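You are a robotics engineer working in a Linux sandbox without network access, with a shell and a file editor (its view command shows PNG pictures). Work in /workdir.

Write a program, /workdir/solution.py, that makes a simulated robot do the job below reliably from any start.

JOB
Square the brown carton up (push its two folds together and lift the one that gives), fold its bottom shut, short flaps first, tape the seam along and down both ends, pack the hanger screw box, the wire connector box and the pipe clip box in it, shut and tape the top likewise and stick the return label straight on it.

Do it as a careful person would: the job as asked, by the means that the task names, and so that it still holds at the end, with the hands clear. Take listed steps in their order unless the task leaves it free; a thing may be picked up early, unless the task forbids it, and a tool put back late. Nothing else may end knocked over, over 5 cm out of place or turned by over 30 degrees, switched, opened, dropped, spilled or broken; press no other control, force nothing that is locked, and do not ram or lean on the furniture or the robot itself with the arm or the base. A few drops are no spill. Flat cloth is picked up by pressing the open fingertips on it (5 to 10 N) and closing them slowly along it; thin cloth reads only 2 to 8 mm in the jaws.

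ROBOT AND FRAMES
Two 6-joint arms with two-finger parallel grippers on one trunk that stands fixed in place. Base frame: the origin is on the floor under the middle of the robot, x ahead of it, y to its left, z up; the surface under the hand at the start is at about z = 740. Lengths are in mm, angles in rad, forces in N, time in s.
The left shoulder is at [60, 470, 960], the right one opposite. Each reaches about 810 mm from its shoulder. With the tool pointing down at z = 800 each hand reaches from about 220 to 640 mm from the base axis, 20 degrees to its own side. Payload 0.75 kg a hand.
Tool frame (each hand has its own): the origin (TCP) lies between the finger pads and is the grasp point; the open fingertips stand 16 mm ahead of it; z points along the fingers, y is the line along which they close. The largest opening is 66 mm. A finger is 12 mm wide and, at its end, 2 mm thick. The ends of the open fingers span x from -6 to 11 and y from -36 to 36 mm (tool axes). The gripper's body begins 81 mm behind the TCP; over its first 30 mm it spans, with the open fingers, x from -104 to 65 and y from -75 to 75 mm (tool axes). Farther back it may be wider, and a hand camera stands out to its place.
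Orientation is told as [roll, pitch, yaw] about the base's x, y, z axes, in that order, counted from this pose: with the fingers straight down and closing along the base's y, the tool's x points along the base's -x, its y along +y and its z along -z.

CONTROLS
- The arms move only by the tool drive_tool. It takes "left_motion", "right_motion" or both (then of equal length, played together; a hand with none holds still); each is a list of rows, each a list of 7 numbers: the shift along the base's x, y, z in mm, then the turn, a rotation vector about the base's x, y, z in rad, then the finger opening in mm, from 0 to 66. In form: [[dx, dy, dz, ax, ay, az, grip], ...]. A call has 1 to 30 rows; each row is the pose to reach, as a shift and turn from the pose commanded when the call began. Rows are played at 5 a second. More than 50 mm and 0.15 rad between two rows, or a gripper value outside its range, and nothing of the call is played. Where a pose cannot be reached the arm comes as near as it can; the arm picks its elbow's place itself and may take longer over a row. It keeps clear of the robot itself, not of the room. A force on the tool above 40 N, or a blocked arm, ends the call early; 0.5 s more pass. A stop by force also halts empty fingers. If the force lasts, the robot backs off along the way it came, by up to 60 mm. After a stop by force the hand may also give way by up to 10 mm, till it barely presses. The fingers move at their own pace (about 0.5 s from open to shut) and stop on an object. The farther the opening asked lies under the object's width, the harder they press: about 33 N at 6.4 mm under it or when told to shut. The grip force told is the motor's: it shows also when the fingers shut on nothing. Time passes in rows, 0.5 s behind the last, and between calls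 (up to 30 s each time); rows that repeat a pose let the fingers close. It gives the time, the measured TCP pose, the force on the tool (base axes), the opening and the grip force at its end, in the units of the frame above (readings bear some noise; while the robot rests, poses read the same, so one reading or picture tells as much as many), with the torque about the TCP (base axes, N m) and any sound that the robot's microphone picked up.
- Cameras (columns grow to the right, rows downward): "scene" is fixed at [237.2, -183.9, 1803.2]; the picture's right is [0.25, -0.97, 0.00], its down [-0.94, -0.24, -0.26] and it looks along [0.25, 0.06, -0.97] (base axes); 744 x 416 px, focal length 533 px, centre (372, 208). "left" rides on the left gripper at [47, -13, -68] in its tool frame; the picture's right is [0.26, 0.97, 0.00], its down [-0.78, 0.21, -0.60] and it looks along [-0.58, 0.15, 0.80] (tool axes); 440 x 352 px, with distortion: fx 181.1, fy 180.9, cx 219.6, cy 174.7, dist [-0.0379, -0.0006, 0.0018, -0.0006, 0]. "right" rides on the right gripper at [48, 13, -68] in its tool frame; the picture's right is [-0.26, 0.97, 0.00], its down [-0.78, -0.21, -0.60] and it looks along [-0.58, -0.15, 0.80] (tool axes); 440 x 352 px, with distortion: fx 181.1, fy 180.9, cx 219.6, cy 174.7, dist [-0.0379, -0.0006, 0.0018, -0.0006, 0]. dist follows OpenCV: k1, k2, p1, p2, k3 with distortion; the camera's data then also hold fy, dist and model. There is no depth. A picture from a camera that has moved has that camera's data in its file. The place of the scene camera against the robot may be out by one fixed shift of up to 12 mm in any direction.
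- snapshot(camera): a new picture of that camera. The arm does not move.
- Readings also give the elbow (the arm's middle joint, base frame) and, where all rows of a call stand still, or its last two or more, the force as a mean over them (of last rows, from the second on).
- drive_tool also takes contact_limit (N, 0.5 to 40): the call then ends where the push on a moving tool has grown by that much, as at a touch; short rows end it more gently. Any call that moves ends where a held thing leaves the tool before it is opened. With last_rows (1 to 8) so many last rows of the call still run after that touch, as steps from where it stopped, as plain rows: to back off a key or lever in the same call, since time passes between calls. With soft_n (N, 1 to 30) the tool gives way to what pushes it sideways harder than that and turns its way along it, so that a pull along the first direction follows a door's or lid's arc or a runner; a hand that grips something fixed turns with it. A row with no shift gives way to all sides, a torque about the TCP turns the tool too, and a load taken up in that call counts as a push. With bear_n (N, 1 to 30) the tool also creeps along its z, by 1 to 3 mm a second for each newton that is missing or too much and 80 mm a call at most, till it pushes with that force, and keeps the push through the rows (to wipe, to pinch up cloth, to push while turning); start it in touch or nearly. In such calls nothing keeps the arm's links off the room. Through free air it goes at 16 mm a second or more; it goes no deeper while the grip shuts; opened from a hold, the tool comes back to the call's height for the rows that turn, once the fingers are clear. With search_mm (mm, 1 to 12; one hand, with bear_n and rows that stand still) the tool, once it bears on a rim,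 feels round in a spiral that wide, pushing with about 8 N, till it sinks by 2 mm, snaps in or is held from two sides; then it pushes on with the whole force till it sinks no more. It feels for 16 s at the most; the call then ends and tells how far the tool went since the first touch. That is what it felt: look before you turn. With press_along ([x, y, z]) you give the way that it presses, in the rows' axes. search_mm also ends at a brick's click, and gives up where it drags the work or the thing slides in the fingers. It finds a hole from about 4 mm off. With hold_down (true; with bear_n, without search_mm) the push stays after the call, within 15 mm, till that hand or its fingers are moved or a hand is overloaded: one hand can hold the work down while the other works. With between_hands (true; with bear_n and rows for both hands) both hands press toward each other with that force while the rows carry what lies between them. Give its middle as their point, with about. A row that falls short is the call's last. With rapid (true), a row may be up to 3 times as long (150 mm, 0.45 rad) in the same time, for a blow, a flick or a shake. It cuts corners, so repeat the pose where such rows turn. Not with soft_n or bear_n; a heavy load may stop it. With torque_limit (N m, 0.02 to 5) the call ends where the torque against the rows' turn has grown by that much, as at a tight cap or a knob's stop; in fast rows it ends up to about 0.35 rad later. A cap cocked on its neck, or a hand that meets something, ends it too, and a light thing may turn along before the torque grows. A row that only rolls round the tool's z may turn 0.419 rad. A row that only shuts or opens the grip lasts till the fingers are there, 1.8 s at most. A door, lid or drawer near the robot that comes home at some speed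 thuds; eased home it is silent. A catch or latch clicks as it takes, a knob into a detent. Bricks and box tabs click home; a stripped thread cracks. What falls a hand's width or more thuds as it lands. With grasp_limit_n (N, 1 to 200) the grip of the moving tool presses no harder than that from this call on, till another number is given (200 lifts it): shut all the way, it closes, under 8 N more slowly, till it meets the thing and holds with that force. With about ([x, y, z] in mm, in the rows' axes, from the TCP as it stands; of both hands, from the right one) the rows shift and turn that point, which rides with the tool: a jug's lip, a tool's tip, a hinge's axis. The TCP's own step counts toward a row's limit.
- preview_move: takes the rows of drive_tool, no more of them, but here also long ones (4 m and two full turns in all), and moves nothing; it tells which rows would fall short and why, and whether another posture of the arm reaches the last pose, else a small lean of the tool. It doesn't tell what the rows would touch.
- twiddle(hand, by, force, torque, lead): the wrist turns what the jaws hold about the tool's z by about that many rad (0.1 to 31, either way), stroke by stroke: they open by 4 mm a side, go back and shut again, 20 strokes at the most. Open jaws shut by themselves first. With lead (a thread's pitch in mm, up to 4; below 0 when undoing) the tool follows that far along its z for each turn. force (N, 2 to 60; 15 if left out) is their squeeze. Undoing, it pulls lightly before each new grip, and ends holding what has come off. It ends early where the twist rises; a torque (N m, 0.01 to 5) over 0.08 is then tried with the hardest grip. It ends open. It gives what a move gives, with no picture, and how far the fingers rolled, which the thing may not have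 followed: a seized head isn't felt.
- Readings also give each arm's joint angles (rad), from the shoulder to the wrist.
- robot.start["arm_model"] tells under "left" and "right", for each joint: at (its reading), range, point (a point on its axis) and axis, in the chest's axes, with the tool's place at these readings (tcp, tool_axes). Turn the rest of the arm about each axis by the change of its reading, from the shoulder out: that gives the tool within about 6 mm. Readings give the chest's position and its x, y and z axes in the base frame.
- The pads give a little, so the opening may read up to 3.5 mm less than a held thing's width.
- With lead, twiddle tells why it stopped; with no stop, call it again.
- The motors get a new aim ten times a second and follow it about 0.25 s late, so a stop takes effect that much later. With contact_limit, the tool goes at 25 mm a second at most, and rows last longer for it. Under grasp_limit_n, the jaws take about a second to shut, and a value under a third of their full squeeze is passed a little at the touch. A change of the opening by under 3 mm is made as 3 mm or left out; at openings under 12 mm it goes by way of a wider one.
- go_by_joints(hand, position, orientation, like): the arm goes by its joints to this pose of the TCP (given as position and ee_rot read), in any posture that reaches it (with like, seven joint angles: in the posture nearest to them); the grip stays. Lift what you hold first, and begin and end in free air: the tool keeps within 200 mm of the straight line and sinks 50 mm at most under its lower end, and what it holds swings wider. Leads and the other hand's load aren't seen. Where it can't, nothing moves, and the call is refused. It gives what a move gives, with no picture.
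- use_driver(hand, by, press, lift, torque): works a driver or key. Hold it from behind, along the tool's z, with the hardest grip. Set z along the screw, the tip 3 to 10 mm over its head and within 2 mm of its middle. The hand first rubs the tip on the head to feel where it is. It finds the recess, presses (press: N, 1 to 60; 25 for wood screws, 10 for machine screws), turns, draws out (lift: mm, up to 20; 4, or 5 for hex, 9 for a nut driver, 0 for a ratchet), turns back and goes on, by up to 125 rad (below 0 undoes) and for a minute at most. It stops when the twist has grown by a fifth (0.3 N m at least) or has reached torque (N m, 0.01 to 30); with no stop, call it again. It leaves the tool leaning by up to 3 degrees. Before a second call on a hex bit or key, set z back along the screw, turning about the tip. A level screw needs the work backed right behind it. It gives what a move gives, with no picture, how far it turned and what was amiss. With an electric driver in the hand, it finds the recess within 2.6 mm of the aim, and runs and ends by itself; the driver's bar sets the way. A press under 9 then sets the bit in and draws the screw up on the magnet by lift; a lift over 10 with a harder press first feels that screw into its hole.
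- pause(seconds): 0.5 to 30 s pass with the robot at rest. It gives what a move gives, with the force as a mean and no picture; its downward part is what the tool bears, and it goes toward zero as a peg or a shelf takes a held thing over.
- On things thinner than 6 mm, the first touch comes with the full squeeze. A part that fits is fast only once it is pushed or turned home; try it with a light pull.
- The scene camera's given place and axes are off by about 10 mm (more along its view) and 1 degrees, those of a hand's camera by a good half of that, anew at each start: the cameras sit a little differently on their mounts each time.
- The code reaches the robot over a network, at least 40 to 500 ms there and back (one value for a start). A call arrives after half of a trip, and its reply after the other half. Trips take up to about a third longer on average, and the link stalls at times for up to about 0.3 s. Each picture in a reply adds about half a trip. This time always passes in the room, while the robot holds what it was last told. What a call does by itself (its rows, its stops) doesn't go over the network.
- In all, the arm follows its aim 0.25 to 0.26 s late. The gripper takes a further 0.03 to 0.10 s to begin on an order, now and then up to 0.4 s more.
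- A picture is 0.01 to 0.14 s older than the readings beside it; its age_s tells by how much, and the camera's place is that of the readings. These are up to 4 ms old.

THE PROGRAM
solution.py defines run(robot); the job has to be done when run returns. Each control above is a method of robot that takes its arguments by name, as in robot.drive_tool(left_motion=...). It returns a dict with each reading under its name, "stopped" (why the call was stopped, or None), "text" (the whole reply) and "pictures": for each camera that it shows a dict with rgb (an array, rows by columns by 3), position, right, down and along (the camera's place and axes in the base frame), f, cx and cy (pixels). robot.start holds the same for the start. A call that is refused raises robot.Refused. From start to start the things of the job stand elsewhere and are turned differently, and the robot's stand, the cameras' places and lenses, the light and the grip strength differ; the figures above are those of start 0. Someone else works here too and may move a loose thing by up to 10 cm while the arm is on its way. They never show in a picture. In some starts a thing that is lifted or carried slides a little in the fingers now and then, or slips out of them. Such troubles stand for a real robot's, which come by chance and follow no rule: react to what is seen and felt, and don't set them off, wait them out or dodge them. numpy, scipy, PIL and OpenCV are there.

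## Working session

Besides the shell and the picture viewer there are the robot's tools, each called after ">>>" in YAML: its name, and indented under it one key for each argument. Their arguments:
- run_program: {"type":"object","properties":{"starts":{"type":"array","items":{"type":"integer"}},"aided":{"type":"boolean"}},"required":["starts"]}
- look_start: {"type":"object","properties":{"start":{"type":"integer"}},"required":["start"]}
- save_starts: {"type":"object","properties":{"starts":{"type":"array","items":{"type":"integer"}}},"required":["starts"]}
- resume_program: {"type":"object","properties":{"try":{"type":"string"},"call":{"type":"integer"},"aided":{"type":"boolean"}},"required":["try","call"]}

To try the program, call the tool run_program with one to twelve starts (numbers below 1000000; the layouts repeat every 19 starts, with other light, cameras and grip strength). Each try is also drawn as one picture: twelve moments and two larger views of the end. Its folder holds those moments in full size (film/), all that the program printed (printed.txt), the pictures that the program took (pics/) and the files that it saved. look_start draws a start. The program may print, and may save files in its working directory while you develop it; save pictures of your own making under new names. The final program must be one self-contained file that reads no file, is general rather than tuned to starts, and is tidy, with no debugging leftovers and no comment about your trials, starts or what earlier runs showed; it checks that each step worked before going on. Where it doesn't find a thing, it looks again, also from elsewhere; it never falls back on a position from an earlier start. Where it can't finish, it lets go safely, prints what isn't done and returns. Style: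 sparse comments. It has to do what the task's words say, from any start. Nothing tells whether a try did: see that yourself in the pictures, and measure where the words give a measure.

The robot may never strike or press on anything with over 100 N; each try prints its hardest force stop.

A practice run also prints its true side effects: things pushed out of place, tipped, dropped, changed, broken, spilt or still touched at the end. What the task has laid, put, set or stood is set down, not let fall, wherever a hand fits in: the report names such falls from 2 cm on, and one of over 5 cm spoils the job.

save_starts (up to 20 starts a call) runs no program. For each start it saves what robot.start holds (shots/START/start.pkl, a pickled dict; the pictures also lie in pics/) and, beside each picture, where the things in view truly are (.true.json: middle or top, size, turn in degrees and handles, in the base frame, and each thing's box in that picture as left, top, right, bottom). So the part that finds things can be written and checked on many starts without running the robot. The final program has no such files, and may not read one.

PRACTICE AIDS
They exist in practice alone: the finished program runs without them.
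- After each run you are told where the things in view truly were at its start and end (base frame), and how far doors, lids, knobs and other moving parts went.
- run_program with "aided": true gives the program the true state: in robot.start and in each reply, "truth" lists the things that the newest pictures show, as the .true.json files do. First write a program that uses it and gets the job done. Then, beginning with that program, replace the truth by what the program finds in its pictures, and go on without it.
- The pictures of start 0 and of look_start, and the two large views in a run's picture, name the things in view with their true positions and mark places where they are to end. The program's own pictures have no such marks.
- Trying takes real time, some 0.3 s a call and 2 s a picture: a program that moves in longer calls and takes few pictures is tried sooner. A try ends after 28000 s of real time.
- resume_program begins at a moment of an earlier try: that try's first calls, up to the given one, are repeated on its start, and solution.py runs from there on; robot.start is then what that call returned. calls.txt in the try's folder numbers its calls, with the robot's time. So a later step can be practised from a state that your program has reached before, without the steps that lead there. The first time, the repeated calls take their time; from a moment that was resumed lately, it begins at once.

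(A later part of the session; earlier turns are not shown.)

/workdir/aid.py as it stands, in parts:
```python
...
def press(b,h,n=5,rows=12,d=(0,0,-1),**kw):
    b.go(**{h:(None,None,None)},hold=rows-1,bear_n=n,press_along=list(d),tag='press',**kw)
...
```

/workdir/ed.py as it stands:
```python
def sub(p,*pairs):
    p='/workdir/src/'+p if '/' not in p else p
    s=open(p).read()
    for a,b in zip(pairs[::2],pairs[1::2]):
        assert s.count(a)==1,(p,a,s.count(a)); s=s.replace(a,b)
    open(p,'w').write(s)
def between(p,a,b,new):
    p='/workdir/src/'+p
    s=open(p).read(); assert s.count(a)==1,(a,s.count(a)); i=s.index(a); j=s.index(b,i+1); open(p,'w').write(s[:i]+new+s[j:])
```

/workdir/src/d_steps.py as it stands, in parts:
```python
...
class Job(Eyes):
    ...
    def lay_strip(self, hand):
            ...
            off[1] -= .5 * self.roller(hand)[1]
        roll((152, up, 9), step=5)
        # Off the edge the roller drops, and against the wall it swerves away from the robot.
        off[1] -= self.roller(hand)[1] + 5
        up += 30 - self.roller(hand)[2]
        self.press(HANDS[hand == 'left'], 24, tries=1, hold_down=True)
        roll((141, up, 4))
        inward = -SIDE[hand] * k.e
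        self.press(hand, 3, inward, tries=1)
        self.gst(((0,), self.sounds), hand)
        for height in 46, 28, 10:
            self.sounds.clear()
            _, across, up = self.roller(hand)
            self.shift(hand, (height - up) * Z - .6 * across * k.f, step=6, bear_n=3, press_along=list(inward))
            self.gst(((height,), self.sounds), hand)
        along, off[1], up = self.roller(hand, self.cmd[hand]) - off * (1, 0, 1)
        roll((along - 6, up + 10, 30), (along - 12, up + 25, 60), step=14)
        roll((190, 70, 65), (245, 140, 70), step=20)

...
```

>>> resume_program:
  try: "112_start8"
  call: 315
  aided: true

```text
start 8: the program ran to its end; ended at 633 s after 43 calls; force stops 0; side effects: rt carton back bottom is still touched; rt carton front bottom is still touched; rt gun is still touched; picture: runs/118_start8/film.png
truly, at the start (base frame, mm): brown carton middle [449.0, -309.0, 742.0], turned -79.0 degrees; hanger screw box middle [378.0, 168.0, 760.0], turned -101.0 degrees; brown carton inside top [405.0, -318.0, 828.0], turned -79.0 degrees; wire connector box middle [445.0, 16.0, 760.0], turned -90.0 degrees; pipe clip box middle [391.0, -130.0, 758.0], turned -4.0 degrees; return label middle [531.0, -9.0, 815.0], turned -96.0 degrees; brown carton front bottom flap middle [357.0, -327.0, 742.0], turned to 0.0 degrees (shut 90.0, open 0.0); brown carton left bottom flap middle [353.0, -292.0, 749.0], turned to 0.0 degrees (shut 90.0, open 0.0); brown carton left wall middle [442.0, -274.0, 749.0], turned to 2.0 degrees (shut 90.0, open 0.0); brown carton back bottom flap middle [390.0, -494.0, 752.0], turned to 0.0 degrees (shut 90.0, open 0.0); brown carton back wall middle [482.0, -475.0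, 752.0], turned to 178.0 degrees (shut 90.0, open 0.0); brown carton left top flap middle [530.0, -256.0, 749.0], turned to 0.0 degrees (shut 90.0, open 0.0); brown carton front top flap middle [541.0, -290.0, 742.0], turned to 0.0 degrees (shut 90.0, open 0.0); brown carton back top flap middle [574.0, -457.0, 752.0], turned to 0.0 degrees (shut 90.0, open 0.0); label feeder middle [557.0, -11.0, 777.0], turned -96.0 degrees; red tape gun middle [527.0, -723.0, 769.0], turned 23.0 degrees
truly, at the end (base frame, mm): brown carton middle [288.0, -59.0, 871.0], turned -84.0 degrees; hanger screw box middle [506.0, 312.0, 760.0], turned -1.0 degrees; brown carton inside top [373.0, -51.0, 919.0], turned -84.0 degrees; wire connector box middle [492.0, 219.0, 760.0], turned -90.0 degrees; pipe clip box middle [388.0, 310.0, 758.0], turned 179.0 degrees; return label middle [531.0, -9.0, 815.0], turned -96.0 degrees; brown carton right bottom flap middle [383.0, -132.0, 919.0], turned to 92.5 degrees (shut 90.0, open 0.0); brown carton back bottom flap middle [417.0, -53.0, 928.0], turned to 87.0 degrees (shut 90.0, open 0.0); brown carton right wall middle [387.0, -175.0, 874.0], turned to 87.8 degrees (shut 90.0, open 0.0); brown carton front bottom flap middle [330.0, -55.0, 926.0], turned to 86.4 degrees (shut 90.0, open 0.0); red tape gun middle [364.0, 196.0, 1172.0], turned -96.0 degrees; brown carton back wall middle [462.0, -48.0, 876.0], turned to 92.2 degrees (shut 90.0, open 0.0); brown carton left bottom flap middle [364.0, 24.0, 919.0], turned to 92.8 degrees (shut 90.0, open 0.0); brown carton front top flap middle [292.0, -59.0, 778.0], turned to 0.7 degrees (shut 90.0, open 0.0); brown carton left wall middle [363.0, 67.0, 874.0], turned to 87.8 degrees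 (shut 90.0, open 0.0); brown carton left top flap middle [365.0, 67.0, 784.0], turned to 1.4 degrees (shut 90.0, open 0.0)
truly, parts that move: brown carton front bottom flap turns from 90 (shut) to 0 (open) degrees: 0 at the start, 0 to 86.4 on the way, 86.4 at the end; brown carton left bottom flap turns from 90 (shut) to 0 (open) degrees: 0 at the start, 0 to 92.9 on the way, 92.8 at the end; brown carton left wall turns from 90 (shut) to 0 (open) degrees: 2 at the start, 2 to 87.8 on the way, 87.8 at the end; brown carton back bottom flap turns from 90 (shut) to 0 (open) degrees: 0 at the start, 0 to 87 on the way, 87 at the end; brown carton back wall turns from 90 (shut) to 0 (open) degrees: 178 at the start, 92.2 to 178 on the way, 92.2 at the end; brown carton left top flap turns from 90 (shut) to 0 (open) degrees: 0 at the start, 0 to 1.6 on the way, 1.4 at the end; brown carton front top flap turns from 90 (shut) to 0 (open) degrees: 0 at the start, 0 to 0.8 on the way, 0.7 at the end; brown carton back top flap turns from 90 (shut) to 0 (open) degrees: 0 at the start, 0 to 0 on the way, 0 at the end
```

```bash
cd /workdir && cat runs/118_start8/log.txt | cut -c1-170 | tail -20
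```

```text
#340 L(346,268,1006) lag(1,3,-9) F(1,-2,4) g22 {'heard': 'rip'}
   ((114, 29, 14), ['rip']) est (108,1,48) true (109,1,71) slope 8 carton (-4,3,0) g22 holder (-78,4,60) (-1,1,14) F (-2,1,4)
#342 L(340,312,983) lag(3,2,-4) F(0,-1,-0) g22
   ((152, 29, 9), []) est (149,-5,36) true (158,-6,37) slope 12 carton (-6,3,0) g22 holder (-79,4,60) (-0,-0,14) F (-1,0,-0)
#344 R(388,-127,945) lag(-3,-9,-0) F(-0,-1,29) g66 bear24
#345 L(340,307,959) lag(3,2,-4) F(1,0,0) g22
   ((141, 23, 4), []) est (138,-6,30) true (147,-5,29) slope 7 carton (-6,3,0) g22 holder (-73,8,60) (-1,-2,28) F (0,1,0)
#347 L(343,299,959) lag(1,10,-3) F(1,5,-1) g22 bear3
   ((0,), []) est (130,-0,30) true (139,-1,31) slope 6 carton (-6,3,0) g22 holder (-72,8,60) (-1,-1,29) F (5,1,-1)
#349 L(342,299,968) lag(4,1,4) F(-0,3,-15) g22 bear3
   ((46,), []) est (130,-3,39) true (140,-2,38) slope 7 carton (-6,3,0) g22 holder (-72,8,59) (-1,-1,29) F (3,-0,-15)
#351 L(343,299,962) lag(3,0,-1) F(-7,5,1) g22 bear3 {'heard': 'rip'}
   ((28,), ['rip']) est (130,-0,33) true (140,1,32) slope 7 carton (-6,3,0) g22 holder (-72,8,59) (-1,-2,28) F (5,-6,1)
#353 L(346,299,941) lag(0,0,-3) F(-3,6,2) g22 bear3 {'heard': 'rip'}
   ((10,), ['rip']) est (130,5,12) true (139,4,14) slope 6 carton (-6,3,0) g22 holder (-72,8,59) (-1,-1,29) F (6,-2,2)
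#355 L(359,153,1114) lag(5,-3,15) F(-5,8,-10) g22 {'heard': 'snap'}
   ((119, 31, 60), ['snap']) est (124,-4,31) true (138,4,37) slope 64 carton (-10,-1,2) g22 holder (-72,8,59) (-1,-2,28) F (8,-4,-10)
#357 L(354,234,1238) lag(2,8,1) F(-7,5,-13) g22
   ((245, 140, 70), []) est (240,-5,147) true (254,8,152) slope 73 carton (-10,-1,2) g22 holder (-72,8,59) (-0,-2,28) F (5,-6,-13)
== end @call 358 pics 69 clock 632 real 113 cpu 2
```

```bash
cd /workdir && python3 - <<'EOF'
from ed import *
sub('d_steps.py',"self.press(hand, 3, inward, tries=1)","self.press(hand, 4, inward, tries=1)","step=6, bear_n=3, press_along=list(inward))","step=6, bear_n=4, press_along=list(inward))")
EOF
cat > sm.sh <<'EOF'
#!/bin/bash
# sm.sh N: step summary of all starts of a run
for r in $(ls -d /workdir/runs/$1_start* | sort -V); do echo -n "${r##*/}: "; grep '^== [0-9e]\|Trouble\|GAVE\|ALL DONE\|^Some\|^The ' $r/log.txt | sed -E 's/^== ([0-9]|end) .*@call ([0-9]+).*/[\1@\2]/; s/Trouble: //' | tr '\n' ' ' | cut -c1-${2:-600}; echo; done
EOF
chmod +x sm.sh
```

```text
(no output)
```

>>> run_program:
  starts: [19,20,21,22,23,24,25,26,28,32,33,35]
  aided: true

```text
start 19: the program ran to its end; ended at 1513 s after 824 calls; force stops 0; side effects: none; picture: runs/119_start19/film.png
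truly, at the start (base frame, mm): brown carton middle [513.0, -283.0, 742.0], turned -90.0 degrees; hanger screw box middle [381.0, 138.0, 760.0], turned -74.0 degrees; brown carton inside top [468.0, -283.0, 828.0], turned -90.0 degrees; wire connector box middle [427.0, -35.0, 760.0], turned -73.0 degrees; pipe clip box middle [330.0, -58.0, 758.0], turned -64.0 degrees; return label middle [630.0, -71.0, 815.0], turned -107.0 degrees; brown carton front bottom flap middle [419.0, -283.0, 742.0], turned to 0.0 degrees (shut 90.0, open 0.0); brown carton left bottom flap middle [423.0, -248.0, 749.0], turned to 0.0 degrees (shut 90.0, open 0.0); brown carton back bottom flap middle [419.0, -453.0, 752.0], turned to 0.0 degrees (shut 90.0, open 0.0); brown carton left wall middle [513.0, -248.0, 749.0], turned to 2.0 degrees (shut 90.0, open 0.0); brown carton back wall middle [513.0, -453.0, 752.0], turned to 178.0 degrees (shut 90.0, open 0.0); brown carton left top flap middle [603.0, -248.0, 749.0], turned to 0.0 degrees (shut 90.0, open 0.0); brown carton front top flap middle [607.0, -283.0, 742.0], turned to 0.0 degrees (shut 90.0, open 0.0); brown carton back top flap middle [606.0, -453.0, 752.0], turned to 0.0 degrees (shut 90.0, open 0.0); label feeder middle [655.0, -78.0, 777.0], turned -107.0 degrees
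truly, at the end (base frame, mm): brown carton middle [603.0, -31.0, 792.0], turned -93.0 degrees; return label middle [454.0, -183.0, 740.0], turned 89.0 degrees
truly, parts that move: brown carton front bottom flap turns from 90 (shut) to 0 (open) degrees: 0 at the start, 0 to 90.5 on the way, 90 at the end; brown carton left bottom flap turns from 90 (shut) to 0 (open) degrees: 0 at the start, 0 to 162.9 on the way, 89.7 at the end; brown carton back bottom flap turns from 90 (shut) to 0 (open) degrees: 0 at the start, 0 to 90.5 on the way, 90 at the end; brown carton left wall turns from 90 (shut) to 0 (open) degrees: 2 at the start, 2 to 135 on the way, 89.8 at the end; brown carton back wall turns from 90 (shut) to 0 (open) degrees: 178 at the start, 45 to 178 on the way, 90.2 at the end; brown carton left top flap turns from 90 (shut) to 0 (open) degrees: 0 at the start, 0 to 162.8 on the way, 96.3 at the end; brown carton front top flap turns from 90 (shut) to 0 (open) degrees: 0 at the start, -41 to 90.3 on the way, 90.1 at the end; brown carton back top flap turns from 90 (shut) to 0 (open) degrees: 0 at the start, -2.2 to 90.7 on the way, 90.1 at the end

start 20: the program ran to its end; ended at 1369 s after 760 calls; force stops 1, the hardest at 40 N; side effects: none; picture: runs/119_start20/film.png
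truly, at the start (base frame, mm): brown carton middle [456.0, -156.0, 742.0], turned -105.0 degrees; hanger screw box middle [340.0, 88.0, 760.0], turned 122.0 degrees; brown carton inside top [413.0, -145.0, 828.0], turned -105.0 degrees; wire connector box middle [513.0, 234.0, 760.0], turned -6.0 degrees; pipe clip box middle [499.0, 110.0, 758.0], turned -128.0 degrees; return label middle [615.0, 89.0, 815.0], turned -76.0 degrees; brown carton left bottom flap middle [378.0, -99.0, 749.0], turned to 0.0 degrees (shut 90.0, open 0.0); brown carton front bottom flap middle [365.0, -132.0, 742.0], turned to 0.0 degrees (shut 90.0, open 0.0); label feeder middle [640.0, 95.0, 777.0], turned -76.0 degrees; brown carton back bottom flap middle [322.0, -296.0, 752.0], turned to 0.0 degrees (shut 90.0, open 0.0); brown carton left wall middle [465.0, -122.0, 749.0], turned to 2.0 degrees (shut 90.0, open 0.0); brown carton back wall middle [413.0, -320.0, 752.0], turned to 178.0 degrees (shut 90.0, open 0.0); brown carton left top flap middle [552.0, -145.0, 749.0], turned to 0.0 degrees (shut 90.0, open 0.0); brown carton front top flap middle [547.0, -180.0, 742.0], turned to 0.0 degrees (shut 90.0, open 0.0); brown carton back top flap middle [504.0, -344.0, 752.0], turned to 0.0 degrees (shut 90.0, open 0.0)
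truly, at the end (base frame, mm): brown carton middle [484.0, 10.0, 792.0], turned -89.0 degrees; hanger screw box middle [398.0, -36.0, 807.0], turned 94.0 degrees; brown carton inside top [397.0, 9.0, 748.0], turned -89.0 degrees; pipe clip box middle [405.0, 27.0, 764.0], turned -86.0 degrees; return label middle [615.0, 89.0, 815.0], turned -76.0 degrees
truly, parts that move: brown carton left bottom flap turns from 90 (shut) to 0 (open) degrees: 0 at the start, 0 to 163 on the way, 89.8 at the end; brown carton front bottom flap turns from 90 (shut) to 0 (open) degrees: 0 at the start, -1.4 to 90.4 on the way, 90 at the end; brown carton back bottom flap turns from 90 (shut) to 0 (open) degrees: 0 at the start, -0.5 to 90.5 on the way, 90 at the end; brown carton left wall turns from 90 (shut) to 0 (open) degrees: 2 at the start, 2 to 135 on the way, 88 at the end; brown carton back wall turns from 90 (shut) to 0 (open) degrees: 178 at the start, 45 to 178 on the way, 92 at the end; brown carton left top flap turns from 90 (shut) to 0 (open) degrees: 0 at the start, 0 to 130.1 on the way, 90 at the end; brown carton front top flap turns from 90 (shut) to 0 (open) degrees: 0 at the start, -42.5 to 90.3 on the way, 53.3 at the end; brown carton back top flap turns from 90 (shut) to 0 (open) degrees: 0 at the start, -13.1 to 90.3 on the way, 52.9 at the end

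start 21: the program ran to its end; ended at 642 s after 285 calls; force stops 2, the hardest at 40 N; side effects: none; picture: runs/119_start21/film.png
truly, at the start (base frame, mm): brown carton middle [447.0, -212.0, 742.0], turned -95.0 degrees; hanger screw box middle [294.0, -19.0, 760.0], turned 108.0 degrees; brown carton inside top [402.0, -208.0, 828.0], turned -95.0 degrees; wire connector box middle [452.0, 189.0, 760.0], turned 29.0 degrees; pipe clip box middle [400.0, 37.0, 758.0], turned -53.0 degrees; return label middle [582.0, 50.0, 815.0], turned -126.0 degrees; brown carton left bottom flap middle [360.0, -169.0, 749.0], turned to 0.0 degrees (shut 90.0, open 0.0); brown carton front bottom flap middle [353.0, -204.0, 742.0], turned to 0.0 degrees (shut 90.0, open 0.0); brown carton left wall middle [450.0, -177.0, 749.0], turned to 2.0 degrees (shut 90.0, open 0.0); brown carton back bottom flap middle [339.0, -373.0, 752.0], turned to 0.0 degrees (shut 90.0, open 0.0); brown carton left top flap middle [539.0, -184.0, 749.0], turned to 0.0 degrees (shut 90.0, open 0.0); brown carton back wall middle [432.0, -381.0, 752.0], turned to 178.0 degrees (shut 90.0, open 0.0); brown carton front top flap middle [540.0, -220.0, 742.0], turned to 0.0 degrees (shut 90.0, open 0.0); brown carton right bottom flap middle [340.0, -409.0, 745.0], turned to -0.0 degrees (shut 90.0, open 0.0); brown carton right wall middle [429.0, -416.0, 745.0], turned to 2.0 degrees (shut 90.0, open 0.0); brown carton back top flap middle [526.0, -389.0, 752.0], turned to 0.0 degrees (shut 90.0, open 0.0)
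truly, at the end (base frame, mm): brown carton middle [447.0, -173.0, 742.0], turned -122.0 degrees; hanger screw box middle [581.0, 386.0, 760.0], turned -179.0 degrees; brown carton inside top [409.0, -150.0, 828.0], turned -122.0 degrees; wire connector box middle [459.0, 386.0, 760.0], turned 2.0 degrees; pipe clip box middle [522.0, 282.0, 758.0], turned 2.0 degrees; brown carton right wall middle [339.0, -348.0, 745.0], turned to 2.0 degrees (shut 90.0, open 0.0); brown carton right top flap middle [415.0, -395.0, 745.0], turned to 0.6 degrees (shut 90.0, open 0.0); brown carton back wall middle [357.0, -318.0, 752.0], turned to 178.0 degrees (shut 90.0, open 0.0); brown carton back top flap middle [437.0, -367.0, 752.0], turned to -0.3 degrees (shut 90.0, open 0.0); brown carton right bottom flap middle [263.0, -300.0, 745.0], turned to 0.2 degrees (shut 90.0, open 0.0); brown carton back bottom flap middle [278.0, -268.0, 752.0], turned to -1.1 degrees (shut 90.0, open 0.0); red tape gun middle [515.0, -616.0, 769.0], turned 20.0 degrees
truly, parts that move: brown carton left bottom flap turns from 90 (shut) to 0 (open) degrees: 0 at the start, 0 to 2.6 on the way, 0.1 at the end; brown carton front bottom flap turns from 90 (shut) to 0 (open) degrees: 0 at the start, -2.4 to 0.2 on the way, 0.2 at the end; brown carton left wall turns from 90 (shut) to 0 (open) degrees: 2 at the start, 2 to 80.6 on the way, 2 at the end; brown carton back bottom flap turns from 90 (shut) to 0 (open) degrees: 0 at the start, -16.2 to 0.2 on the way, -1.1 at the end; brown carton left top flap turns from 90 (shut) to 0 (open) degrees: 0 at the start, -6.7 to 6.7 on the way, -1.1 at the end; brown carton back wall turns from 90 (shut) to 0 (open) degrees: 178 at the start, 99.4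 to 178 on the way, 178 at the end; brown carton front top flap turns from 90 (shut) to 0 (open) degrees: 0 at the start, -0.2 to 7.3 on the way, 1.1 at the end; brown carton right bottom flap turns from 90 (shut) to 0 (open) degrees: -0 at the start, -0 to 9.7 on the way, 0.2 at the end

start 22: the program ran to its end; ended at 2333 s after 1115 calls; force stops 0; side effects: rt connectors on the floor; picture: runs/119_start22/film.png
truly, at the start (base frame, mm): hanger screw box middle [370.0, 111.0, 760.0], turned -33.0 degrees; brown carton inside top [516.0, -328.0, 828.0], turned -84.0 degrees; wire connector box middle [438.0, -18.0, 760.0], turned 97.0 degrees; pipe clip box middle [412.0, -131.0, 758.0], turned -9.0 degrees; return label middle [615.0, -61.0, 815.0], turned -94.0 degrees; brown carton left bottom flap middle [467.0, -297.0, 749.0], turned to 0.0 degrees (shut 90.0, open 0.0); brown carton front bottom flap middle [467.0, -333.0, 742.0], turned to 0.0 degrees (shut 90.0, open 0.0); brown carton left wall middle [557.0, -288.0, 749.0], turned to 2.0 degrees (shut 90.0, open 0.0); brown carton back bottom flap middle [484.0, -502.0, 752.0], turned to 0.0 degrees (shut 90.0, open 0.0); brown carton back wall middle [578.0, -492.0, 752.0], turned to 178.0 degrees (shut 90.0, open 0.0); label feeder middle [641.0, -63.0, 777.0], turned -94.0 degrees; brown carton left top flap middle [646.0, -279.0, 749.0], turned to 0.0 degrees (shut 90.0, open 0.0); brown carton front top flap middle [654.0, -314.0, 742.0], turned to 0.0 degrees (shut 90.0, open 0.0); brown carton back top flap middle [671.0, -483.0, 752.0], turned to 0.0 degrees (shut 90.0, open 0.0)
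truly, at the end (base frame, mm): brown carton middle [499.0, 3.0, 792.0], turned -91.0 degrees; hanger screw box middle [524.0, 263.0, 760.0], turned 1.0 degrees; brown carton inside top [412.0, 4.0, 748.0], turned -91.0 degrees; wire connector box middle [365.0, 670.0, 26.0], turned -176.0 degrees; pipe clip box middle [576.0, 169.0, 758.0], turned 91.0 degrees; return label middle [615.0, -61.0, 815.0], turned -94.0 degrees; brown carton left top flap middle [413.0, 123.0, 882.0], turned to -0.1 degrees (shut 90.0, open 0.0); brown carton right top flap middle [410.0, -120.0, 882.0], turned to 0.0 degrees (shut 90.0, open 0.0)
truly, parts that move: brown carton left bottom flap turns from 90 (shut) to 0 (open) degrees: 0 at the start, 0 to 163.1 on the way, 90 at the end; brown carton front bottom flap turns from 90 (shut) to 0 (open) degrees: 0 at the start, 0 to 90.4 on the way, 90.2 at the end; brown carton left wall turns from 90 (shut) to 0 (open) degrees: 2 at the start, 2 to 135 on the way, 88.1 at the end; brown carton back bottom flap turns from 90 (shut) to 0 (open) degrees: 0 at the start, 0 to 90.4 on the way, 90.2 at the end; brown carton back wall turns from 90 (shut) to 0 (open) degrees: 178 at the start, 45 to 178 on the way, 91.9 at the end; brown carton left top flap turns from 90 (shut) to 0 (open) degrees: 0 at the start, -0.1 to 0 on the way, -0.1 at the end; brown carton front top flap turns from 90 (shut) to 0 (open) degrees: 0 at the start, -39.8 to 11.8 on the way, -18.8 at the end; brown carton back top flap turns from 90 (shut) to 0 (open) degrees: 0 at the start, -3 to 9.6 on the way, -1.4 at the end

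start 23: the program ran to its end; ended at 1051 s after 539 calls; force stops 1, the hardest at 40 N; side effects: rt clips on the floor; picture: runs/119_start23/film.png
truly, at the start (base frame, mm): brown carton middle [452.0, -375.0, 742.0], turned -93.0 degrees; hanger screw box middle [348.0, 64.0, 760.0], turned 90.0 degrees; brown carton inside top [408.0, -372.0, 828.0], turned -93.0 degrees; wire connector box middle [610.0, -177.0, 760.0], turned 15.0 degrees; pipe clip box middle [464.0, -53.0, 758.0], turned -113.0 degrees; return label middle [587.0, -34.0, 815.0], turned -81.0 degrees; label feeder middle [612.0, -30.0, 777.0], turned -81.0 degrees; brown carton left bottom flap middle [364.0, -335.0, 749.0], turned to 0.0 degrees (shut 90.0, open 0.0); brown carton front bottom flap middle [358.0, -369.0, 742.0], turned to 0.0 degrees (shut 90.0, open 0.0); brown carton left wall middle [454.0, -340.0, 749.0], turned to 2.0 degrees (shut 90.0, open 0.0); brown carton back bottom flap middle [348.0, -539.0, 752.0], turned to 0.0 degrees (shut 90.0, open 0.0); brown carton back wall middle [442.0, -545.0, 752.0], turned to 178.0 degrees (shut 90.0, open 0.0); brown carton left top flap middle [544.0, -345.0, 749.0], turned to 0.0 degrees (shut 90.0, open 0.0); brown carton front top flap middle [546.0, -381.0, 742.0], turned to 0.0 degrees (shut 90.0, open 0.0); brown carton back top flap middle [536.0, -550.0, 752.0], turned to 0.0 degrees (shut 90.0, open 0.0)
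truly, at the end (base frame, mm): brown carton middle [300.0, -193.0, 876.0], turned -84.0 degrees; hanger screw box middle [529.0, 261.0, 760.0], turned 179.0 degrees; brown carton inside top [386.0, -185.0, 921.0], turned -84.0 degrees; wire connector box middle [575.0, 170.0, 760.0], turned 90.0 degrees; return label middle [587.0, -34.0, 815.0], turned -81.0 degrees; brown carton right bottom flap middle [398.0, -288.0, 959.0], turned to 34.1 degrees (shut 90.0, open 0.0); brown carton right wall middle [399.0, -312.0, 876.0], turned to 85.7 degrees (shut 90.0, open 0.0); brown carton front bottom flap middle [299.0, -193.0, 970.0], turned to -1.2 degrees (shut 90.0, open 0.0); brown carton right top flap middle [399.0, -312.0, 787.0], turned to 0.0 degrees (shut 90.0, open 0.0); brown carton back bottom flap middle [474.0, -188.0, 970.0], turned to -1.5 degrees (shut 90.0, open 0.0); brown carton back wall middle [473.0, -188.0, 876.0], turned to 94.3 degrees (shut 90.0, open 0.0); brown carton front top flap middle [300.0, -193.0, 783.0], turned to 0.1 degrees (shut 90.0, open 0.0); brown carton left bottom flap middle [374.0, -70.0, 966.0], turned to 0.7 degrees (shut 90.0, open 0.0)
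truly, parts that move: brown carton left bottom flap turns from 90 (shut) to 0 (open) degrees: 0 at the start, -3.4 to 11.6 on the way, 0.7 at the end; brown carton front bottom flap turns from 90 (shut) to 0 (open) degrees: 0 at the start, -11.2 to 0.4 on the way, -1.2 at the end; brown carton left wall turns from 90 (shut) to 0 (open) degrees: 2 at the start, 2 to 135 on the way, 85.7 at the end; brown carton back bottom flap turns from 90 (shut) to 0 (open) degrees: 0 at the start, -3.6 to 0.5 on the way, -1.5 at the end; brown carton back wall turns from 90 (shut) to 0 (open) degrees: 178 at the start, 45 to 178 on the way, 94.3 at the end; brown carton left top flap turns from 90 (shut) to 0 (open) degrees: 0 at the start, -0.1 to 0.7 on the way, 0.1 at the end; brown carton front top flap turns from 90 (shut) to 0 (open) degrees: 0 at the start, -2 to 9 on the way, 0.1 at the end; brown carton back top flap turns from 90 (shut) to 0 (open) degrees: 0 at the start, -3.3 to 3.7 on the way, 0.7 at the end

start 24: the program ran to its end; ended at 1578 s after 824 calls; force stops 0; side effects: none; picture: runs/119_start24/film.png
truly, at the start (base frame, mm): hanger screw box middle [398.0, 162.0, 760.0], turned 84.0 degrees; brown carton inside top [475.0, -165.0, 828.0], turned -90.0 degrees; wire connector box middle [503.0, 227.0, 760.0], turned -74.0 degrees; pipe clip box middle [512.0, 92.0, 758.0], turned 139.0 degrees; return label middle [620.0, 80.0, 815.0], turned -90.0 degrees; brown carton left bottom flap middle [430.0, -130.0, 749.0], turned to 0.0 degrees (shut 90.0, open 0.0); brown carton front bottom flap middle [426.0, -165.0, 742.0], turned to 0.0 degrees (shut 90.0, open 0.0); brown carton left wall middle [520.0, -130.0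, 749.0], turned to 2.0 degrees (shut 90.0, open 0.0); brown carton back bottom flap middle [426.0, -335.0, 752.0], turned to 0.0 degrees (shut 90.0, open 0.0); brown carton back wall middle [520.0, -335.0, 752.0], turned to 178.0 degrees (shut 90.0, open 0.0); brown carton left top flap middle [610.0, -130.0, 749.0], turned to 0.0 degrees (shut 90.0, open 0.0); brown carton front top flap middle [614.0, -165.0, 742.0], turned to 0.0 degrees (shut 90.0, open 0.0); brown carton back top flap middle [614.0, -335.0, 752.0], turned to 0.0 degrees (shut 90.0, open 0.0); label feeder middle [646.0, 80.0, 777.0], turned -90.0 degrees
truly, at the end (base frame, mm): brown carton middle [519.0, 9.0, 792.0], turned -87.0 degrees; return label middle [620.0, 80.0, 815.0], turned -90.0 degrees
truly, parts that move: brown carton left bottom flap turns from 90 (shut) to 0 (open) degrees: 0 at the start, 0 to 163 on the way, 89.7 at the end; brown carton front bottom flap turns from 90 (shut) to 0 (open) degrees: 0 at the start, 0 to 90.6 on the way, 90 at the end; brown carton left wall turns from 90 (shut) to 0 (open) degrees: 2 at the start, 2 to 135 on the way, 90.2 at the end; brown carton back bottom flap turns from 90 (shut) to 0 (open) degrees: 0 at the start, 0 to 90.5 on the way, 90 at the end; brown carton back wall turns from 90 (shut) to 0 (open) degrees: 178 at the start, 45 to 178 on the way, 89.8 at the end; brown carton left top flap turns from 90 (shut) to 0 (open) degrees: 0 at the start, 0 to 163.1 on the way, 96.9 at the end; brown carton front top flap turns from 90 (shut) to 0 (open) degrees: 0 at the start, -35.8 to 90.3 on the way, 90.2 at the end; brown carton back top flap turns from 90 (shut) to 0 (open) degrees: 0 at the start, -2.8 to 90.7 on the way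, 90.3 at the end

start 25: the program ran to its end; ended at 1523 s after 814 calls; force stops 3, the hardest at 40 N; side effects: none; picture: runs/119_start25/film.png
truly, at the start (base frame, mm): brown carton middle [380.0, -304.0, 742.0], turned -82.0 degrees; hanger screw box middle [245.0, -114.0, 760.0], turned 113.0 degrees; brown carton inside top [336.0, -309.0, 828.0], turned -82.0 degrees; wire connector box middle [346.0, -65.0, 760.0], turned -73.0 degrees; pipe clip box middle [414.0, 110.0, 758.0], turned -59.0 degrees; return label middle [526.0, -130.0, 815.0], turned -62.0 degrees; brown carton front bottom flap middle [287.0, -316.0, 742.0], turned to 0.0 degrees (shut 90.0, open 0.0); brown carton left bottom flap middle [287.0, -281.0, 749.0], turned to 0.0 degrees (shut 90.0, open 0.0); brown carton left wall middle [376.0, -269.0, 749.0], turned to 2.0 degrees (shut 90.0, open 0.0); brown carton back wall middle [403.0, -472.0, 752.0], turned to 178.0 degrees (shut 90.0, open 0.0); brown carton back bottom flap middle [310.0, -484.0, 752.0], turned to 0.0 degrees (shut 90.0, open 0.0); brown carton left top flap middle [465.0, -257.0, 749.0], turned to 0.0 degrees (shut 90.0, open 0.0); brown carton front top flap middle [473.0, -291.0, 742.0], turned to 0.0 degrees (shut 90.0, open 0.0); brown carton back top flap middle [496.0, -460.0, 752.0], turned to 0.0 degrees (shut 90.0, open 0.0); label feeder middle [548.0, -118.0, 777.0], turned -62.0 degrees; red tape gun middle [439.0, -675.0, 769.0], turned 13.0 degrees
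truly, at the end (base frame, mm): brown carton middle [448.0, 30.0, 792.0], turned -98.0 degrees; return label middle [322.0, 47.0, 845.0], turned -8.0 degrees; red tape gun middle [448.0, -677.0, 769.0], turned 14.0 degrees; brown carton left wall middle [380.0, 165.0, 792.0], turned to 91.3 degrees (shut 90.0, open 0.0); brown carton left top flap middle [373.0, 123.0, 834.0], turned to 96.8 degrees (shut 90.0, open 0.0)
truly, parts that move: brown carton front bottom flap turns from 90 (shut) to 0 (open) degrees: 0 at the start, -1.9 to 90.5 on the way, 90 at the end; brown carton left bottom flap turns from 90 (shut) to 0 (open) degrees: 0 at the start, 0 to 162.6 on the way, 89.8 at the end; brown carton left wall turns from 90 (shut) to 0 (open) degrees: 2 at the start, 2 to 135 on the way, 91.3 at the end; brown carton back wall turns from 90 (shut) to 0 (open) degrees: 178 at the start, 45 to 178 on the way, 88.7 at the end; brown carton back bottom flap turns from 90 (shut) to 0 (open) degrees: 0 at the start, -1.7 to 90.7 on the way, 90 at the end; brown carton left top flap turns from 90 (shut) to 0 (open) degrees: 0 at the start, -0.5 to 162.7 on the way, 96.8 at the end; brown carton front top flap turns from 90 (shut) to 0 (open) degrees: 0 at the start, -38.8 to 90.3 on the way, 90.1 at the end; brown carton back top flap turns from 90 (shut) to 0 (open) degrees: 0 at the start, -1.6 to 90.5 on the way, 90.2 at the end

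start 26: the program ran to its end; ended at 1129 s after 556 calls; force stops 5, the hardest at 47 N; side effects: rt screws on the floor; rt connectors on the floor; picture: runs/119_start26/film.png
truly, at the start (base frame, mm): brown carton middle [490.0, -387.0, 742.0], turned -72.0 degrees; hanger screw box middle [321.0, -33.0, 760.0], turned 163.0 degrees; brown carton inside top [448.0, -401.0, 828.0], turned -72.0 degrees; wire connector box middle [477.0, 54.0, 760.0], turned 143.0 degrees; pipe clip box middle [315.0, -216.0, 758.0], turned 151.0 degrees; return label middle [558.0, -148.0, 815.0], turned -107.0 degrees; brown carton left bottom flap middle [394.0, -382.0, 749.0], turned to 0.0 degrees (shut 90.0, open 0.0); brown carton front bottom flap middle [401.0, -416.0, 742.0], turned to 0.0 degrees (shut 90.0, open 0.0); brown carton back bottom flap middle [455.0, -578.0, 752.0], turned to 0.0 degrees (shut 90.0, open 0.0); label feeder middle [583.0, -156.0, 777.0], turned -107.0 degrees; brown carton left wall middle [479.0, -353.0, 749.0], turned to 2.0 degrees (shut 90.0, open 0.0); brown carton back wall middle [544.0, -548.0, 752.0], turned to 178.0 degrees (shut 90.0, open 0.0); brown carton left top flap middle [564.0, -325.0, 749.0], turned to 0.0 degrees (shut 90.0, open 0.0); brown carton front top flap middle [579.0, -357.0, 742.0], turned to 0.0 degrees (shut 90.0, open 0.0); brown carton back top flap middle [633.0, -518.0, 752.0], turned to 0.0 degrees (shut 90.0, open 0.0)
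truly, at the end (base frame, mm): brown carton middle [361.0, 361.0, 78.0], turned 79.0 degrees; pipe clip box middle [597.0, 224.0, 758.0], turned -10.0 degrees; return label middle [555.0, -131.0, 815.0], turned -117.0 degrees
truly, parts that move: brown carton left bottom flap turns from 90 (shut) to 0 (open) degrees: 0 at the start, -3.5 to 0.4 on the way, -0.9 at the end; brown carton front bottom flap turns from 90 (shut) to 0 (open) degrees: 0 at the start, -0.2 to 4 on the way, 1 at the end; brown carton back bottom flap turns from 90 (shut) to 0 (open) degrees: 0 at the start, -3.4 to 1.1 on the way, 1 at the end; brown carton left wall turns from 90 (shut) to 0 (open) degrees: 2 at the start, 2 to 101.4 on the way, 56.9 at the end; brown carton back wall turns from 90 (shut) to 0 (open) degrees: 178 at the start, 78.6 to 178 on the way, 123.1 at the end; brown carton left top flap turns from 90 (shut) to 0 (open) degrees: 0 at the start, -2.8 to 0 on the way, -0.4 at the end; brown carton front top flap turns from 90 (shut) to 0 (open) degrees: 0 at the start, 0 to 3.3 on the way, 1.2 at the end; brown carton back top flap turns from 90 (shut) to 0 (open) degrees: 0 at the start, -11.3 to 7.7 on the way, -2.2 at the end

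start 28: the program ran to its end; ended at 1408 s after 799 calls; force stops 0; side effects: none; picture: runs/119_start28/film.png
truly, at the start (base frame, mm): brown carton middle [460.0, -228.0, 742.0], turned -86.0 degrees; hanger screw box middle [366.0, 9.0, 760.0], turned 63.0 degrees; brown carton inside top [416.0, -232.0, 828.0], turned -86.0 degrees; wire connector box middle [389.0, 156.0, 760.0], turned 180.0 degrees; pipe clip box middle [484.0, -45.0, 758.0], turned -179.0 degrees; return label middle [559.0, 74.0, 815.0], turned -88.0 degrees; brown carton front bottom flap middle [366.0, -235.0, 742.0], turned to 0.0 degrees (shut 90.0, open 0.0); brown carton left bottom flap middle [368.0, -200.0, 749.0], turned to 0.0 degrees (shut 90.0, open 0.0); brown carton left wall middle [457.0, -193.0, 749.0], turned to 2.0 degrees (shut 90.0, open 0.0); brown carton back bottom flap middle [379.0, -405.0, 752.0], turned to 0.0 degrees (shut 90.0, open 0.0); brown carton back wall middle [473.0, -398.0, 752.0], turned to 178.0 degrees (shut 90.0, open 0.0); brown carton front top flap middle [554.0, -221.0, 742.0], turned to 0.0 degrees (shut 90.0, open 0.0); brown carton left top flap middle [547.0, -187.0, 749.0], turned to 0.0 degrees (shut 90.0, open 0.0); brown carton back top flap middle [566.0, -391.0, 752.0], turned to 0.0 degrees (shut 90.0, open 0.0); label feeder middle [585.0, 75.0, 777.0], turned -88.0 degrees; leaflet middle [795.0, -248.0, 873.0], turned -82.0 degrees
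truly, at the end (base frame, mm): brown carton middle [474.0, -166.0, 792.0], turned -91.0 degrees; return label middle [343.0, -157.0, 845.0], turned 177.0 degrees; brown carton right top flap middle [386.0, -241.0, 839.0], turned to 90.0 degrees (shut 90.0, open 0.0); brown carton right wall middle [384.0, -284.0, 792.0], turned to 90.8 degrees (shut 90.0, open 0.0); brown carton back top flap middle [344.0, -160.0, 843.0], turned to 90.3 degrees (shut 90.0, open 0.0); brown carton front top flap middle [431.0, -165.0, 843.0], turned to 90.2 degrees (shut 90.0, open 0.0); brown carton back wall middle [301.0, -159.0, 792.0], turned to 89.2 degrees (shut 90.0, open 0.0)
truly, parts that move: brown carton front bottom flap turns from 90 (shut) to 0 (open) degrees: 0 at the start, -1.2 to 90.6 on the way, 90 at the end; brown carton left bottom flap turns from 90 (shut) to 0 (open) degrees: 0 at the start, 0 to 162.7 on the way, 89.7 at the end; brown carton left wall turns from 90 (shut) to 0 (open) degrees: 2 at the start, 2 to 135 on the way, 90.8 at the end; brown carton back bottom flap turns from 90 (shut) to 0 (open) degrees: 0 at the start, -1.2 to 90.7 on the way, 90 at the end; brown carton back wall turns from 90 (shut) to 0 (open) degrees: 178 at the start, 45 to 178 on the way, 89.2 at the end; brown carton front top flap turns from 90 (shut) to 0 (open) degrees: 0 at the start, -43.3 to 90.3 on the way, 90.2 at the end; brown carton left top flap turns from 90 (shut) to 0 (open) degrees: 0 at the start, 0 to 162.8 on the way, 96.6 at the end; brown carton back top flap turns from 90 (shut) to 0 (open) degrees: 0 at the start, -1.3 to 90.6 on the way, 90.3 at the end

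start 32: the program ran to its end; ended at 1362 s after 728 calls; force stops 0; side effects: none; picture: runs/119_start32/film.png
truly, at the start (base frame, mm): brown carton middle [450.0, -238.0, 742.0], turned -85.0 degrees; hanger screw box middle [342.0, 116.0, 760.0], turned 77.0 degrees; brown carton inside top [406.0, -242.0, 828.0], turned -85.0 degrees; wire connector box middle [474.0, 124.0, 760.0], turned 95.0 degrees; pipe clip box middle [354.0, -37.0, 758.0], turned 9.0 degrees; return label middle [605.0, 19.0, 815.0], turned -66.0 degrees; brown carton left bottom flap middle [357.0, -211.0, 749.0], turned to 0.0 degrees (shut 90.0, open 0.0); brown carton front bottom flap middle [357.0, -246.0, 742.0], turned to 0.0 degrees (shut 90.0, open 0.0); brown carton left wall middle [447.0, -203.0, 749.0], turned to 2.0 degrees (shut 90.0, open 0.0); brown carton back bottom flap middle [372.0, -415.0, 752.0], turned to 0.0 degrees (shut 90.0, open 0.0); brown carton back wall middle [465.0, -407.0, 752.0], turned to 178.0 degrees (shut 90.0, open 0.0); brown carton left top flap middle [536.0, -195.0, 749.0], turned to 0.0 degrees (shut 90.0, open 0.0); brown carton front top flap middle [543.0, -229.0, 742.0], turned to 0.0 degrees (shut 90.0, open 0.0); label feeder middle [628.0, 29.0, 777.0], turned -66.0 degrees; brown carton back top flap middle [559.0, -399.0, 752.0], turned to 0.0 degrees (shut 90.0, open 0.0)
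truly, at the end (base frame, mm): brown carton middle [466.0, 207.0, 792.0], turned -88.0 degrees; brown carton inside top [380.0, 204.0, 748.0], turned -88.0 degrees; return label middle [338.0, 195.0, 845.0], turned 2.0 degrees; brown carton left top flap middle [378.0, 281.0, 834.0], turned to 96.9 degrees (shut 90.0, open 0.0); brown carton left wall middle [375.0, 324.0, 792.0], turned to 88.6 degrees (shut 90.0, open 0.0); brown carton back top flap middle [336.0, 198.0, 843.0], turned to 90.2 degrees (shut 90.0, open 0.0); brown carton front top flap middle [423.0, 205.0, 843.0], turned to 90.1 degrees (shut 90.0, open 0.0); brown carton back wall middle [293.0, 197.0, 792.0], turned to 91.4 degrees (shut 90.0, open 0.0); brown carton right top flap middle [382.0, 123.0, 839.0], turned to 90.0 degrees (shut 90.0, open 0.0)
truly, parts that move: brown carton left bottom flap turns from 90 (shut) to 0 (open) degrees: 0 at the start, 0 to 163.3 on the way, 89.8 at the end; brown carton front bottom flap turns from 90 (shut) to 0 (open) degrees: 0 at the start, 0 to 90.5 on the way, 90 at the end; brown carton left wall turns from 90 (shut) to 0 (open) degrees: 2 at the start, 2 to 135 on the way, 88.6 at the end; brown carton back bottom flap turns from 90 (shut) to 0 (open) degrees: 0 at the start, 0 to 90.4 on the way, 90 at the end; brown carton back wall turns from 90 (shut) to 0 (open) degrees: 178 at the start, 45 to 178 on the way, 91.4 at the end; brown carton left top flap turns from 90 (shut) to 0 (open) degrees: 0 at the start, 0 to 162.7 on the way, 96.9 at the end; brown carton front top flap turns from 90 (shut) to 0 (open) degrees: 0 at the start, -40.5 to 90.3 on the way, 90.1 at the end; brown carton back top flap turns from 90 (shut) to 0 (open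) degrees: 0 at the start, -1.5 to 90.6 on the way, 90.2 at the end

start 33: the program ran to its end; ended at 362 s after 191 calls; force stops 5, the hardest at 47 N; side effects: rt carton front bottom is still touched; picture: runs/119_start33/film.png
truly, at the start (base frame, mm): brown carton middle [449.0, -262.0, 742.0], turned -104.0 degrees; hanger screw box middle [351.0, 96.0, 760.0], turned -93.0 degrees; brown carton inside top [406.0, -251.0, 828.0], turned -104.0 degrees; wire connector box middle [475.0, 209.0, 760.0], turned 83.0 degrees; pipe clip box middle [372.0, -27.0, 758.0], turned -175.0 degrees; return label middle [509.0, -2.0, 815.0], turned -59.0 degrees; brown carton left bottom flap middle [370.0, -205.0, 749.0], turned to 0.0 degrees (shut 90.0, open 0.0); brown carton front bottom flap middle [358.0, -238.0, 742.0], turned to 0.0 degrees (shut 90.0, open 0.0); brown carton left wall middle [457.0, -228.0, 749.0], turned to 2.0 degrees (shut 90.0, open 0.0); label feeder middle [531.0, 11.0, 777.0], turned -59.0 degrees; brown carton back bottom flap middle [315.0, -403.0, 752.0], turned to 0.0 degrees (shut 90.0, open 0.0); brown carton back wall middle [406.0, -426.0, 752.0], turned to 178.0 degrees (shut 90.0, open 0.0); brown carton left top flap middle [545.0, -250.0, 749.0], turned to 0.0 degrees (shut 90.0, open 0.0); brown carton front top flap middle [540.0, -285.0, 742.0], turned to 0.0 degrees (shut 90.0, open 0.0); brown carton back top flap middle [497.0, -450.0, 752.0], turned to 0.0 degrees (shut 90.0, open 0.0)
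truly, at the end (base frame, mm): brown carton middle [281.0, -127.0, 797.0], turned -56.0 degrees; hanger screw box middle [469.0, 333.0, 760.0], turned 1.0 degrees; wire connector box middle [475.0, 209.0, 760.0], turned 83.0 degrees; pipe clip box middle [588.0, 332.0, 758.0], turned -180.0 degrees; return label middle [521.0, -25.0, 815.0], turned -46.0 degrees; brown carton back bottom flap middle [299.0, -243.0, 957.0], turned to -1.1 degrees (shut 90.0, open 0.0); brown carton right bottom flap middle [322.0, -309.0, 863.0], turned to 1.4 degrees (shut 90.0, open 0.0); brown carton back wall middle [371.0, -189.0, 931.0], turned to 115.2 degrees (shut 90.0, open 0.0); brown carton right wall middle [392.0, -257.0, 839.0], turned to 64.8 degrees (shut 90.0, open 0.0); brown carton front bottom flap middle [208.0, -182.0, 822.0], turned to 1.3 degrees (shut 90.0, open 0.0); brown carton back top flap middle [444.0, -134.0, 907.0], turned to 0.1 degrees (shut 90.0, open 0.0); brown carton left bottom flap middle [191.0, -111.0, 913.0], turned to 0.0 degrees (shut 90.0, open 0.0)
truly, parts that move: brown carton left bottom flap turns from 90 (shut) to 0 (open) degrees: 0 at the start, 0 to 0 on the way, 0 at the end; brown carton front bottom flap turns from 90 (shut) to 0 (open) degrees: 0 at the start, 0 to 1.3 on the way, 1.3 at the end; brown carton left wall turns from 90 (shut) to 0 (open) degrees: 2 at the start, 2 to 135 on the way, 64.8 at the end; brown carton back bottom flap turns from 90 (shut) to 0 (open) degrees: 0 at the start, -1.2 to 0 on the way, -1.1 at the end; brown carton back wall turns from 90 (shut) to 0 (open) degrees: 178 at the start, 45 to 178 on the way, 115.2 at the end; brown carton left top flap turns from 90 (shut) to 0 (open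) degrees: 0 at the start, -1.4 to 0.2 on the way, -1.4 at the end; brown carton front top flap turns from 90 (shut) to 0 (open) degrees: 0 at the start, 0 to 6 on the way, 2.7 at the end; brown carton back top flap turns from 90 (shut) to 0 (open) degrees: 0 at the start, 0 to 0.1 on the way, 0.1 at the end

start 35: the program ran to its end; ended at 1418 s after 763 calls; force stops 0; side effects: none; picture: runs/119_start35/film.png
truly, at the start (base frame, mm): brown carton middle [420.0, -265.0, 742.0], turned -90.0 degrees; hanger screw box middle [275.0, -30.0, 760.0], turned 95.0 degrees; brown carton inside top [375.0, -265.0, 828.0], turned -90.0 degrees; wire connector box middle [435.0, 76.0, 760.0], turned -72.0 degrees; pipe clip box middle [405.0, -83.0, 758.0], turned -132.0 degrees; return label middle [520.0, -20.0, 815.0], turned -90.0 degrees; brown carton back wall middle [420.0, -435.0, 752.0], turned to 178.0 degrees (shut 90.0, open 0.0); brown carton back top flap middle [514.0, -435.0, 752.0], turned to 0.0 degrees (shut 90.0, open 0.0); brown carton back bottom flap middle [326.0, -435.0, 752.0], turned to 0.0 degrees (shut 90.0, open 0.0); brown carton left wall middle [420.0, -230.0, 749.0], turned to 2.0 degrees (shut 90.0, open 0.0); brown carton front top flap middle [514.0, -265.0, 742.0], turned to 0.0 degrees (shut 90.0, open 0.0); brown carton front bottom flap middle [326.0, -265.0, 742.0], turned to 0.0 degrees (shut 90.0, open 0.0); label feeder middle [546.0, -20.0, 777.0], turned -90.0 degrees; brown carton left top flap middle [510.0, -230.0, 749.0], turned to 0.0 degrees (shut 90.0, open 0.0); brown carton left bottom flap middle [330.0, -230.0, 749.0], turned to 0.0 degrees (shut 90.0, open 0.0); red tape gun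 middle [444.0, -696.0, 769.0], turned 10.0 degrees
truly, at the end (base frame, mm): brown carton middle [442.0, -239.0, 792.0], turned -94.0 degrees; return label middle [313.0, -230.0, 845.0], turned 175.0 degrees; brown carton right top flap middle [350.0, -310.0, 839.0], turned to 90.0 degrees (shut 90.0, open 0.0); brown carton right wall middle [346.0, -353.0, 792.0], turned to 90.6 degrees (shut 90.0, open 0.0); brown carton back top flap middle [312.0, -228.0, 843.0], turned to 90.3 degrees (shut 90.0, open 0.0); brown carton front top flap middle [399.0, -236.0, 843.0], turned to 90.1 degrees (shut 90.0, open 0.0); brown carton back wall middle [269.0, -225.0, 792.0], turned to 89.4 degrees (shut 90.0, open 0.0); brown carton left top flap middle [360.0, -153.0, 834.0], turned to 96.9 degrees (shut 90.0, open 0.0); red tape gun middle [448.0, -698.0, 769.0], turned 13.0 degrees
truly, parts that move: brown carton back wall turns from 90 (shut) to 0 (open) degrees: 178 at the start, 45 to 178 on the way, 89.4 at the end; brown carton back top flap turns from 90 (shut) to 0 (open) degrees: 0 at the start, -1 to 90.7 on the way, 90.3 at the end; brown carton back bottom flap turns from 90 (shut) to 0 (open) degrees: 0 at the start, 0 to 90.8 on the way, 90 at the end; brown carton left wall turns from 90 (shut) to 0 (open) degrees: 2 at the start, 2 to 135 on the way, 90.6 at the end; brown carton front top flap turns from 90 (shut) to 0 (open) degrees: 0 at the start, -44 to 90.3 on the way, 90.1 at the end; brown carton front bottom flap turns from 90 (shut) to 0 (open) degrees: 0 at the start, -0.2 to 90.6 on the way, 90 at the end; brown carton left top flap turns from 90 (shut) to 0 (open) degrees: 0 at the start, 0 to 163.1 on the way, 96.9 at the end; brown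 carton left bottom flap turns from 90 (shut) to 0 (open) degrees: 0 at the start, 0 to 162.9 on the way, 89.7 at the end
```

```bash
cd /workdir && ./sm.sh 119 900
```

```text
119_start19: [0@0] [1@78] [2@168] [3@365] [4@388] [5@410] [6@431] [7@453] [8@474] the back flap is stuck. [9@704] the carton is not where it stood. an arm was stopped on its way. an arm was stopped on its way. an arm was stopped on its way. an arm was stopped on its way. an arm was stopped on its way. GAVE UP [end@824] 

119_start20: [0@0] [1@71] an arm was stopped on its way. the carton slipped from the hands. [2@163] the tape gun is not to be seen. [3@366] [4@388] [5@410] [6@431] [7@453] [8@474] the tape gun is not to be seen. the tape gun is not to be seen. the tape gun is not to be seen. the tape gun is not to be seen. the tape gun is not to be seen. the tape gun is not to be seen. GAVE UP [end@760] 

119_start21: [0@0] [1@91] the carton was moved. an arm was stopped on its way. an arm was stopped on its way. an arm was stopped on its way. an arm was stopped on its way. an arm was stopped on its way. GAVE UP [end@285] 

119_start22: [0@0] [1@87] [2@153] [3@351] [4@373] [5@395] the wire connector box could not be picked up. the wire connector box could not be picked up. the wire connector box could not be picked up. the wire connector box could not be picked up. the wire connector box could not be picked up. the wire connector box could not be picked up. GAVE UP [end@1115] 

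119_start23: [0@0] [1@90] the carton would not square up. [2@303] a short flap stands up. a short flap stands up. a short flap stands up. a short flap stands up. a short flap stands up. a short flap stands up. GAVE UP [end@539] 

119_start24: [0@0] [1@71] [2@137] the carton is not where it stood. [3@337] [4@359] [5@399] [6@438] [7@465] [8@486] the tape gun is not to be seen. the tape gun is not to be seen. the tape gun is not to be seen. the tape gun is not to be seen. the tape gun is not to be seen. the tape gun is not to be seen. GAVE UP [end@824] 

119_start25: [0@0] an arm was stopped on its way. an arm was stopped on its way. [1@106] [2@205] [3@407] [4@431] [5@472] [6@495] [7@517] [8@538] [9@734] ALL DONE [end@814] 

119_start26: [0@0] [1@112] an arm was stopped on its way. an arm was stopped on its way. the fold did not give. the carton would not square up. the carton is not where it lay. the carton is not where it lay. GAVE UP [end@556] 

119_start28: [0@0] [1@71] [2@180] [3@400] [4@422] [5@444] [6@482] [7@504] [8@524] [9@718] ALL DONE [end@799] 

119_start32: [0@0] [1@77] [2@142] [3@342] [4@364] [5@386] [6@407] [7@429] [8@450] [9@646] ALL DONE [end@728] 

119_start33: [0@0] [1@78] an arm was stopped on its way. an arm was stopped on its way. an arm was stopped on its way. the carton slipped from the hands. the carton is not where it stood. the carton is not where it stood. GAVE UP [end@191] 

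119_start35: [0@0] [1@108] [2@170] [3@366] [4@388] [5@410] [6@448] [7@470] [8@491] [9@685] ALL DONE [end@763] 
```

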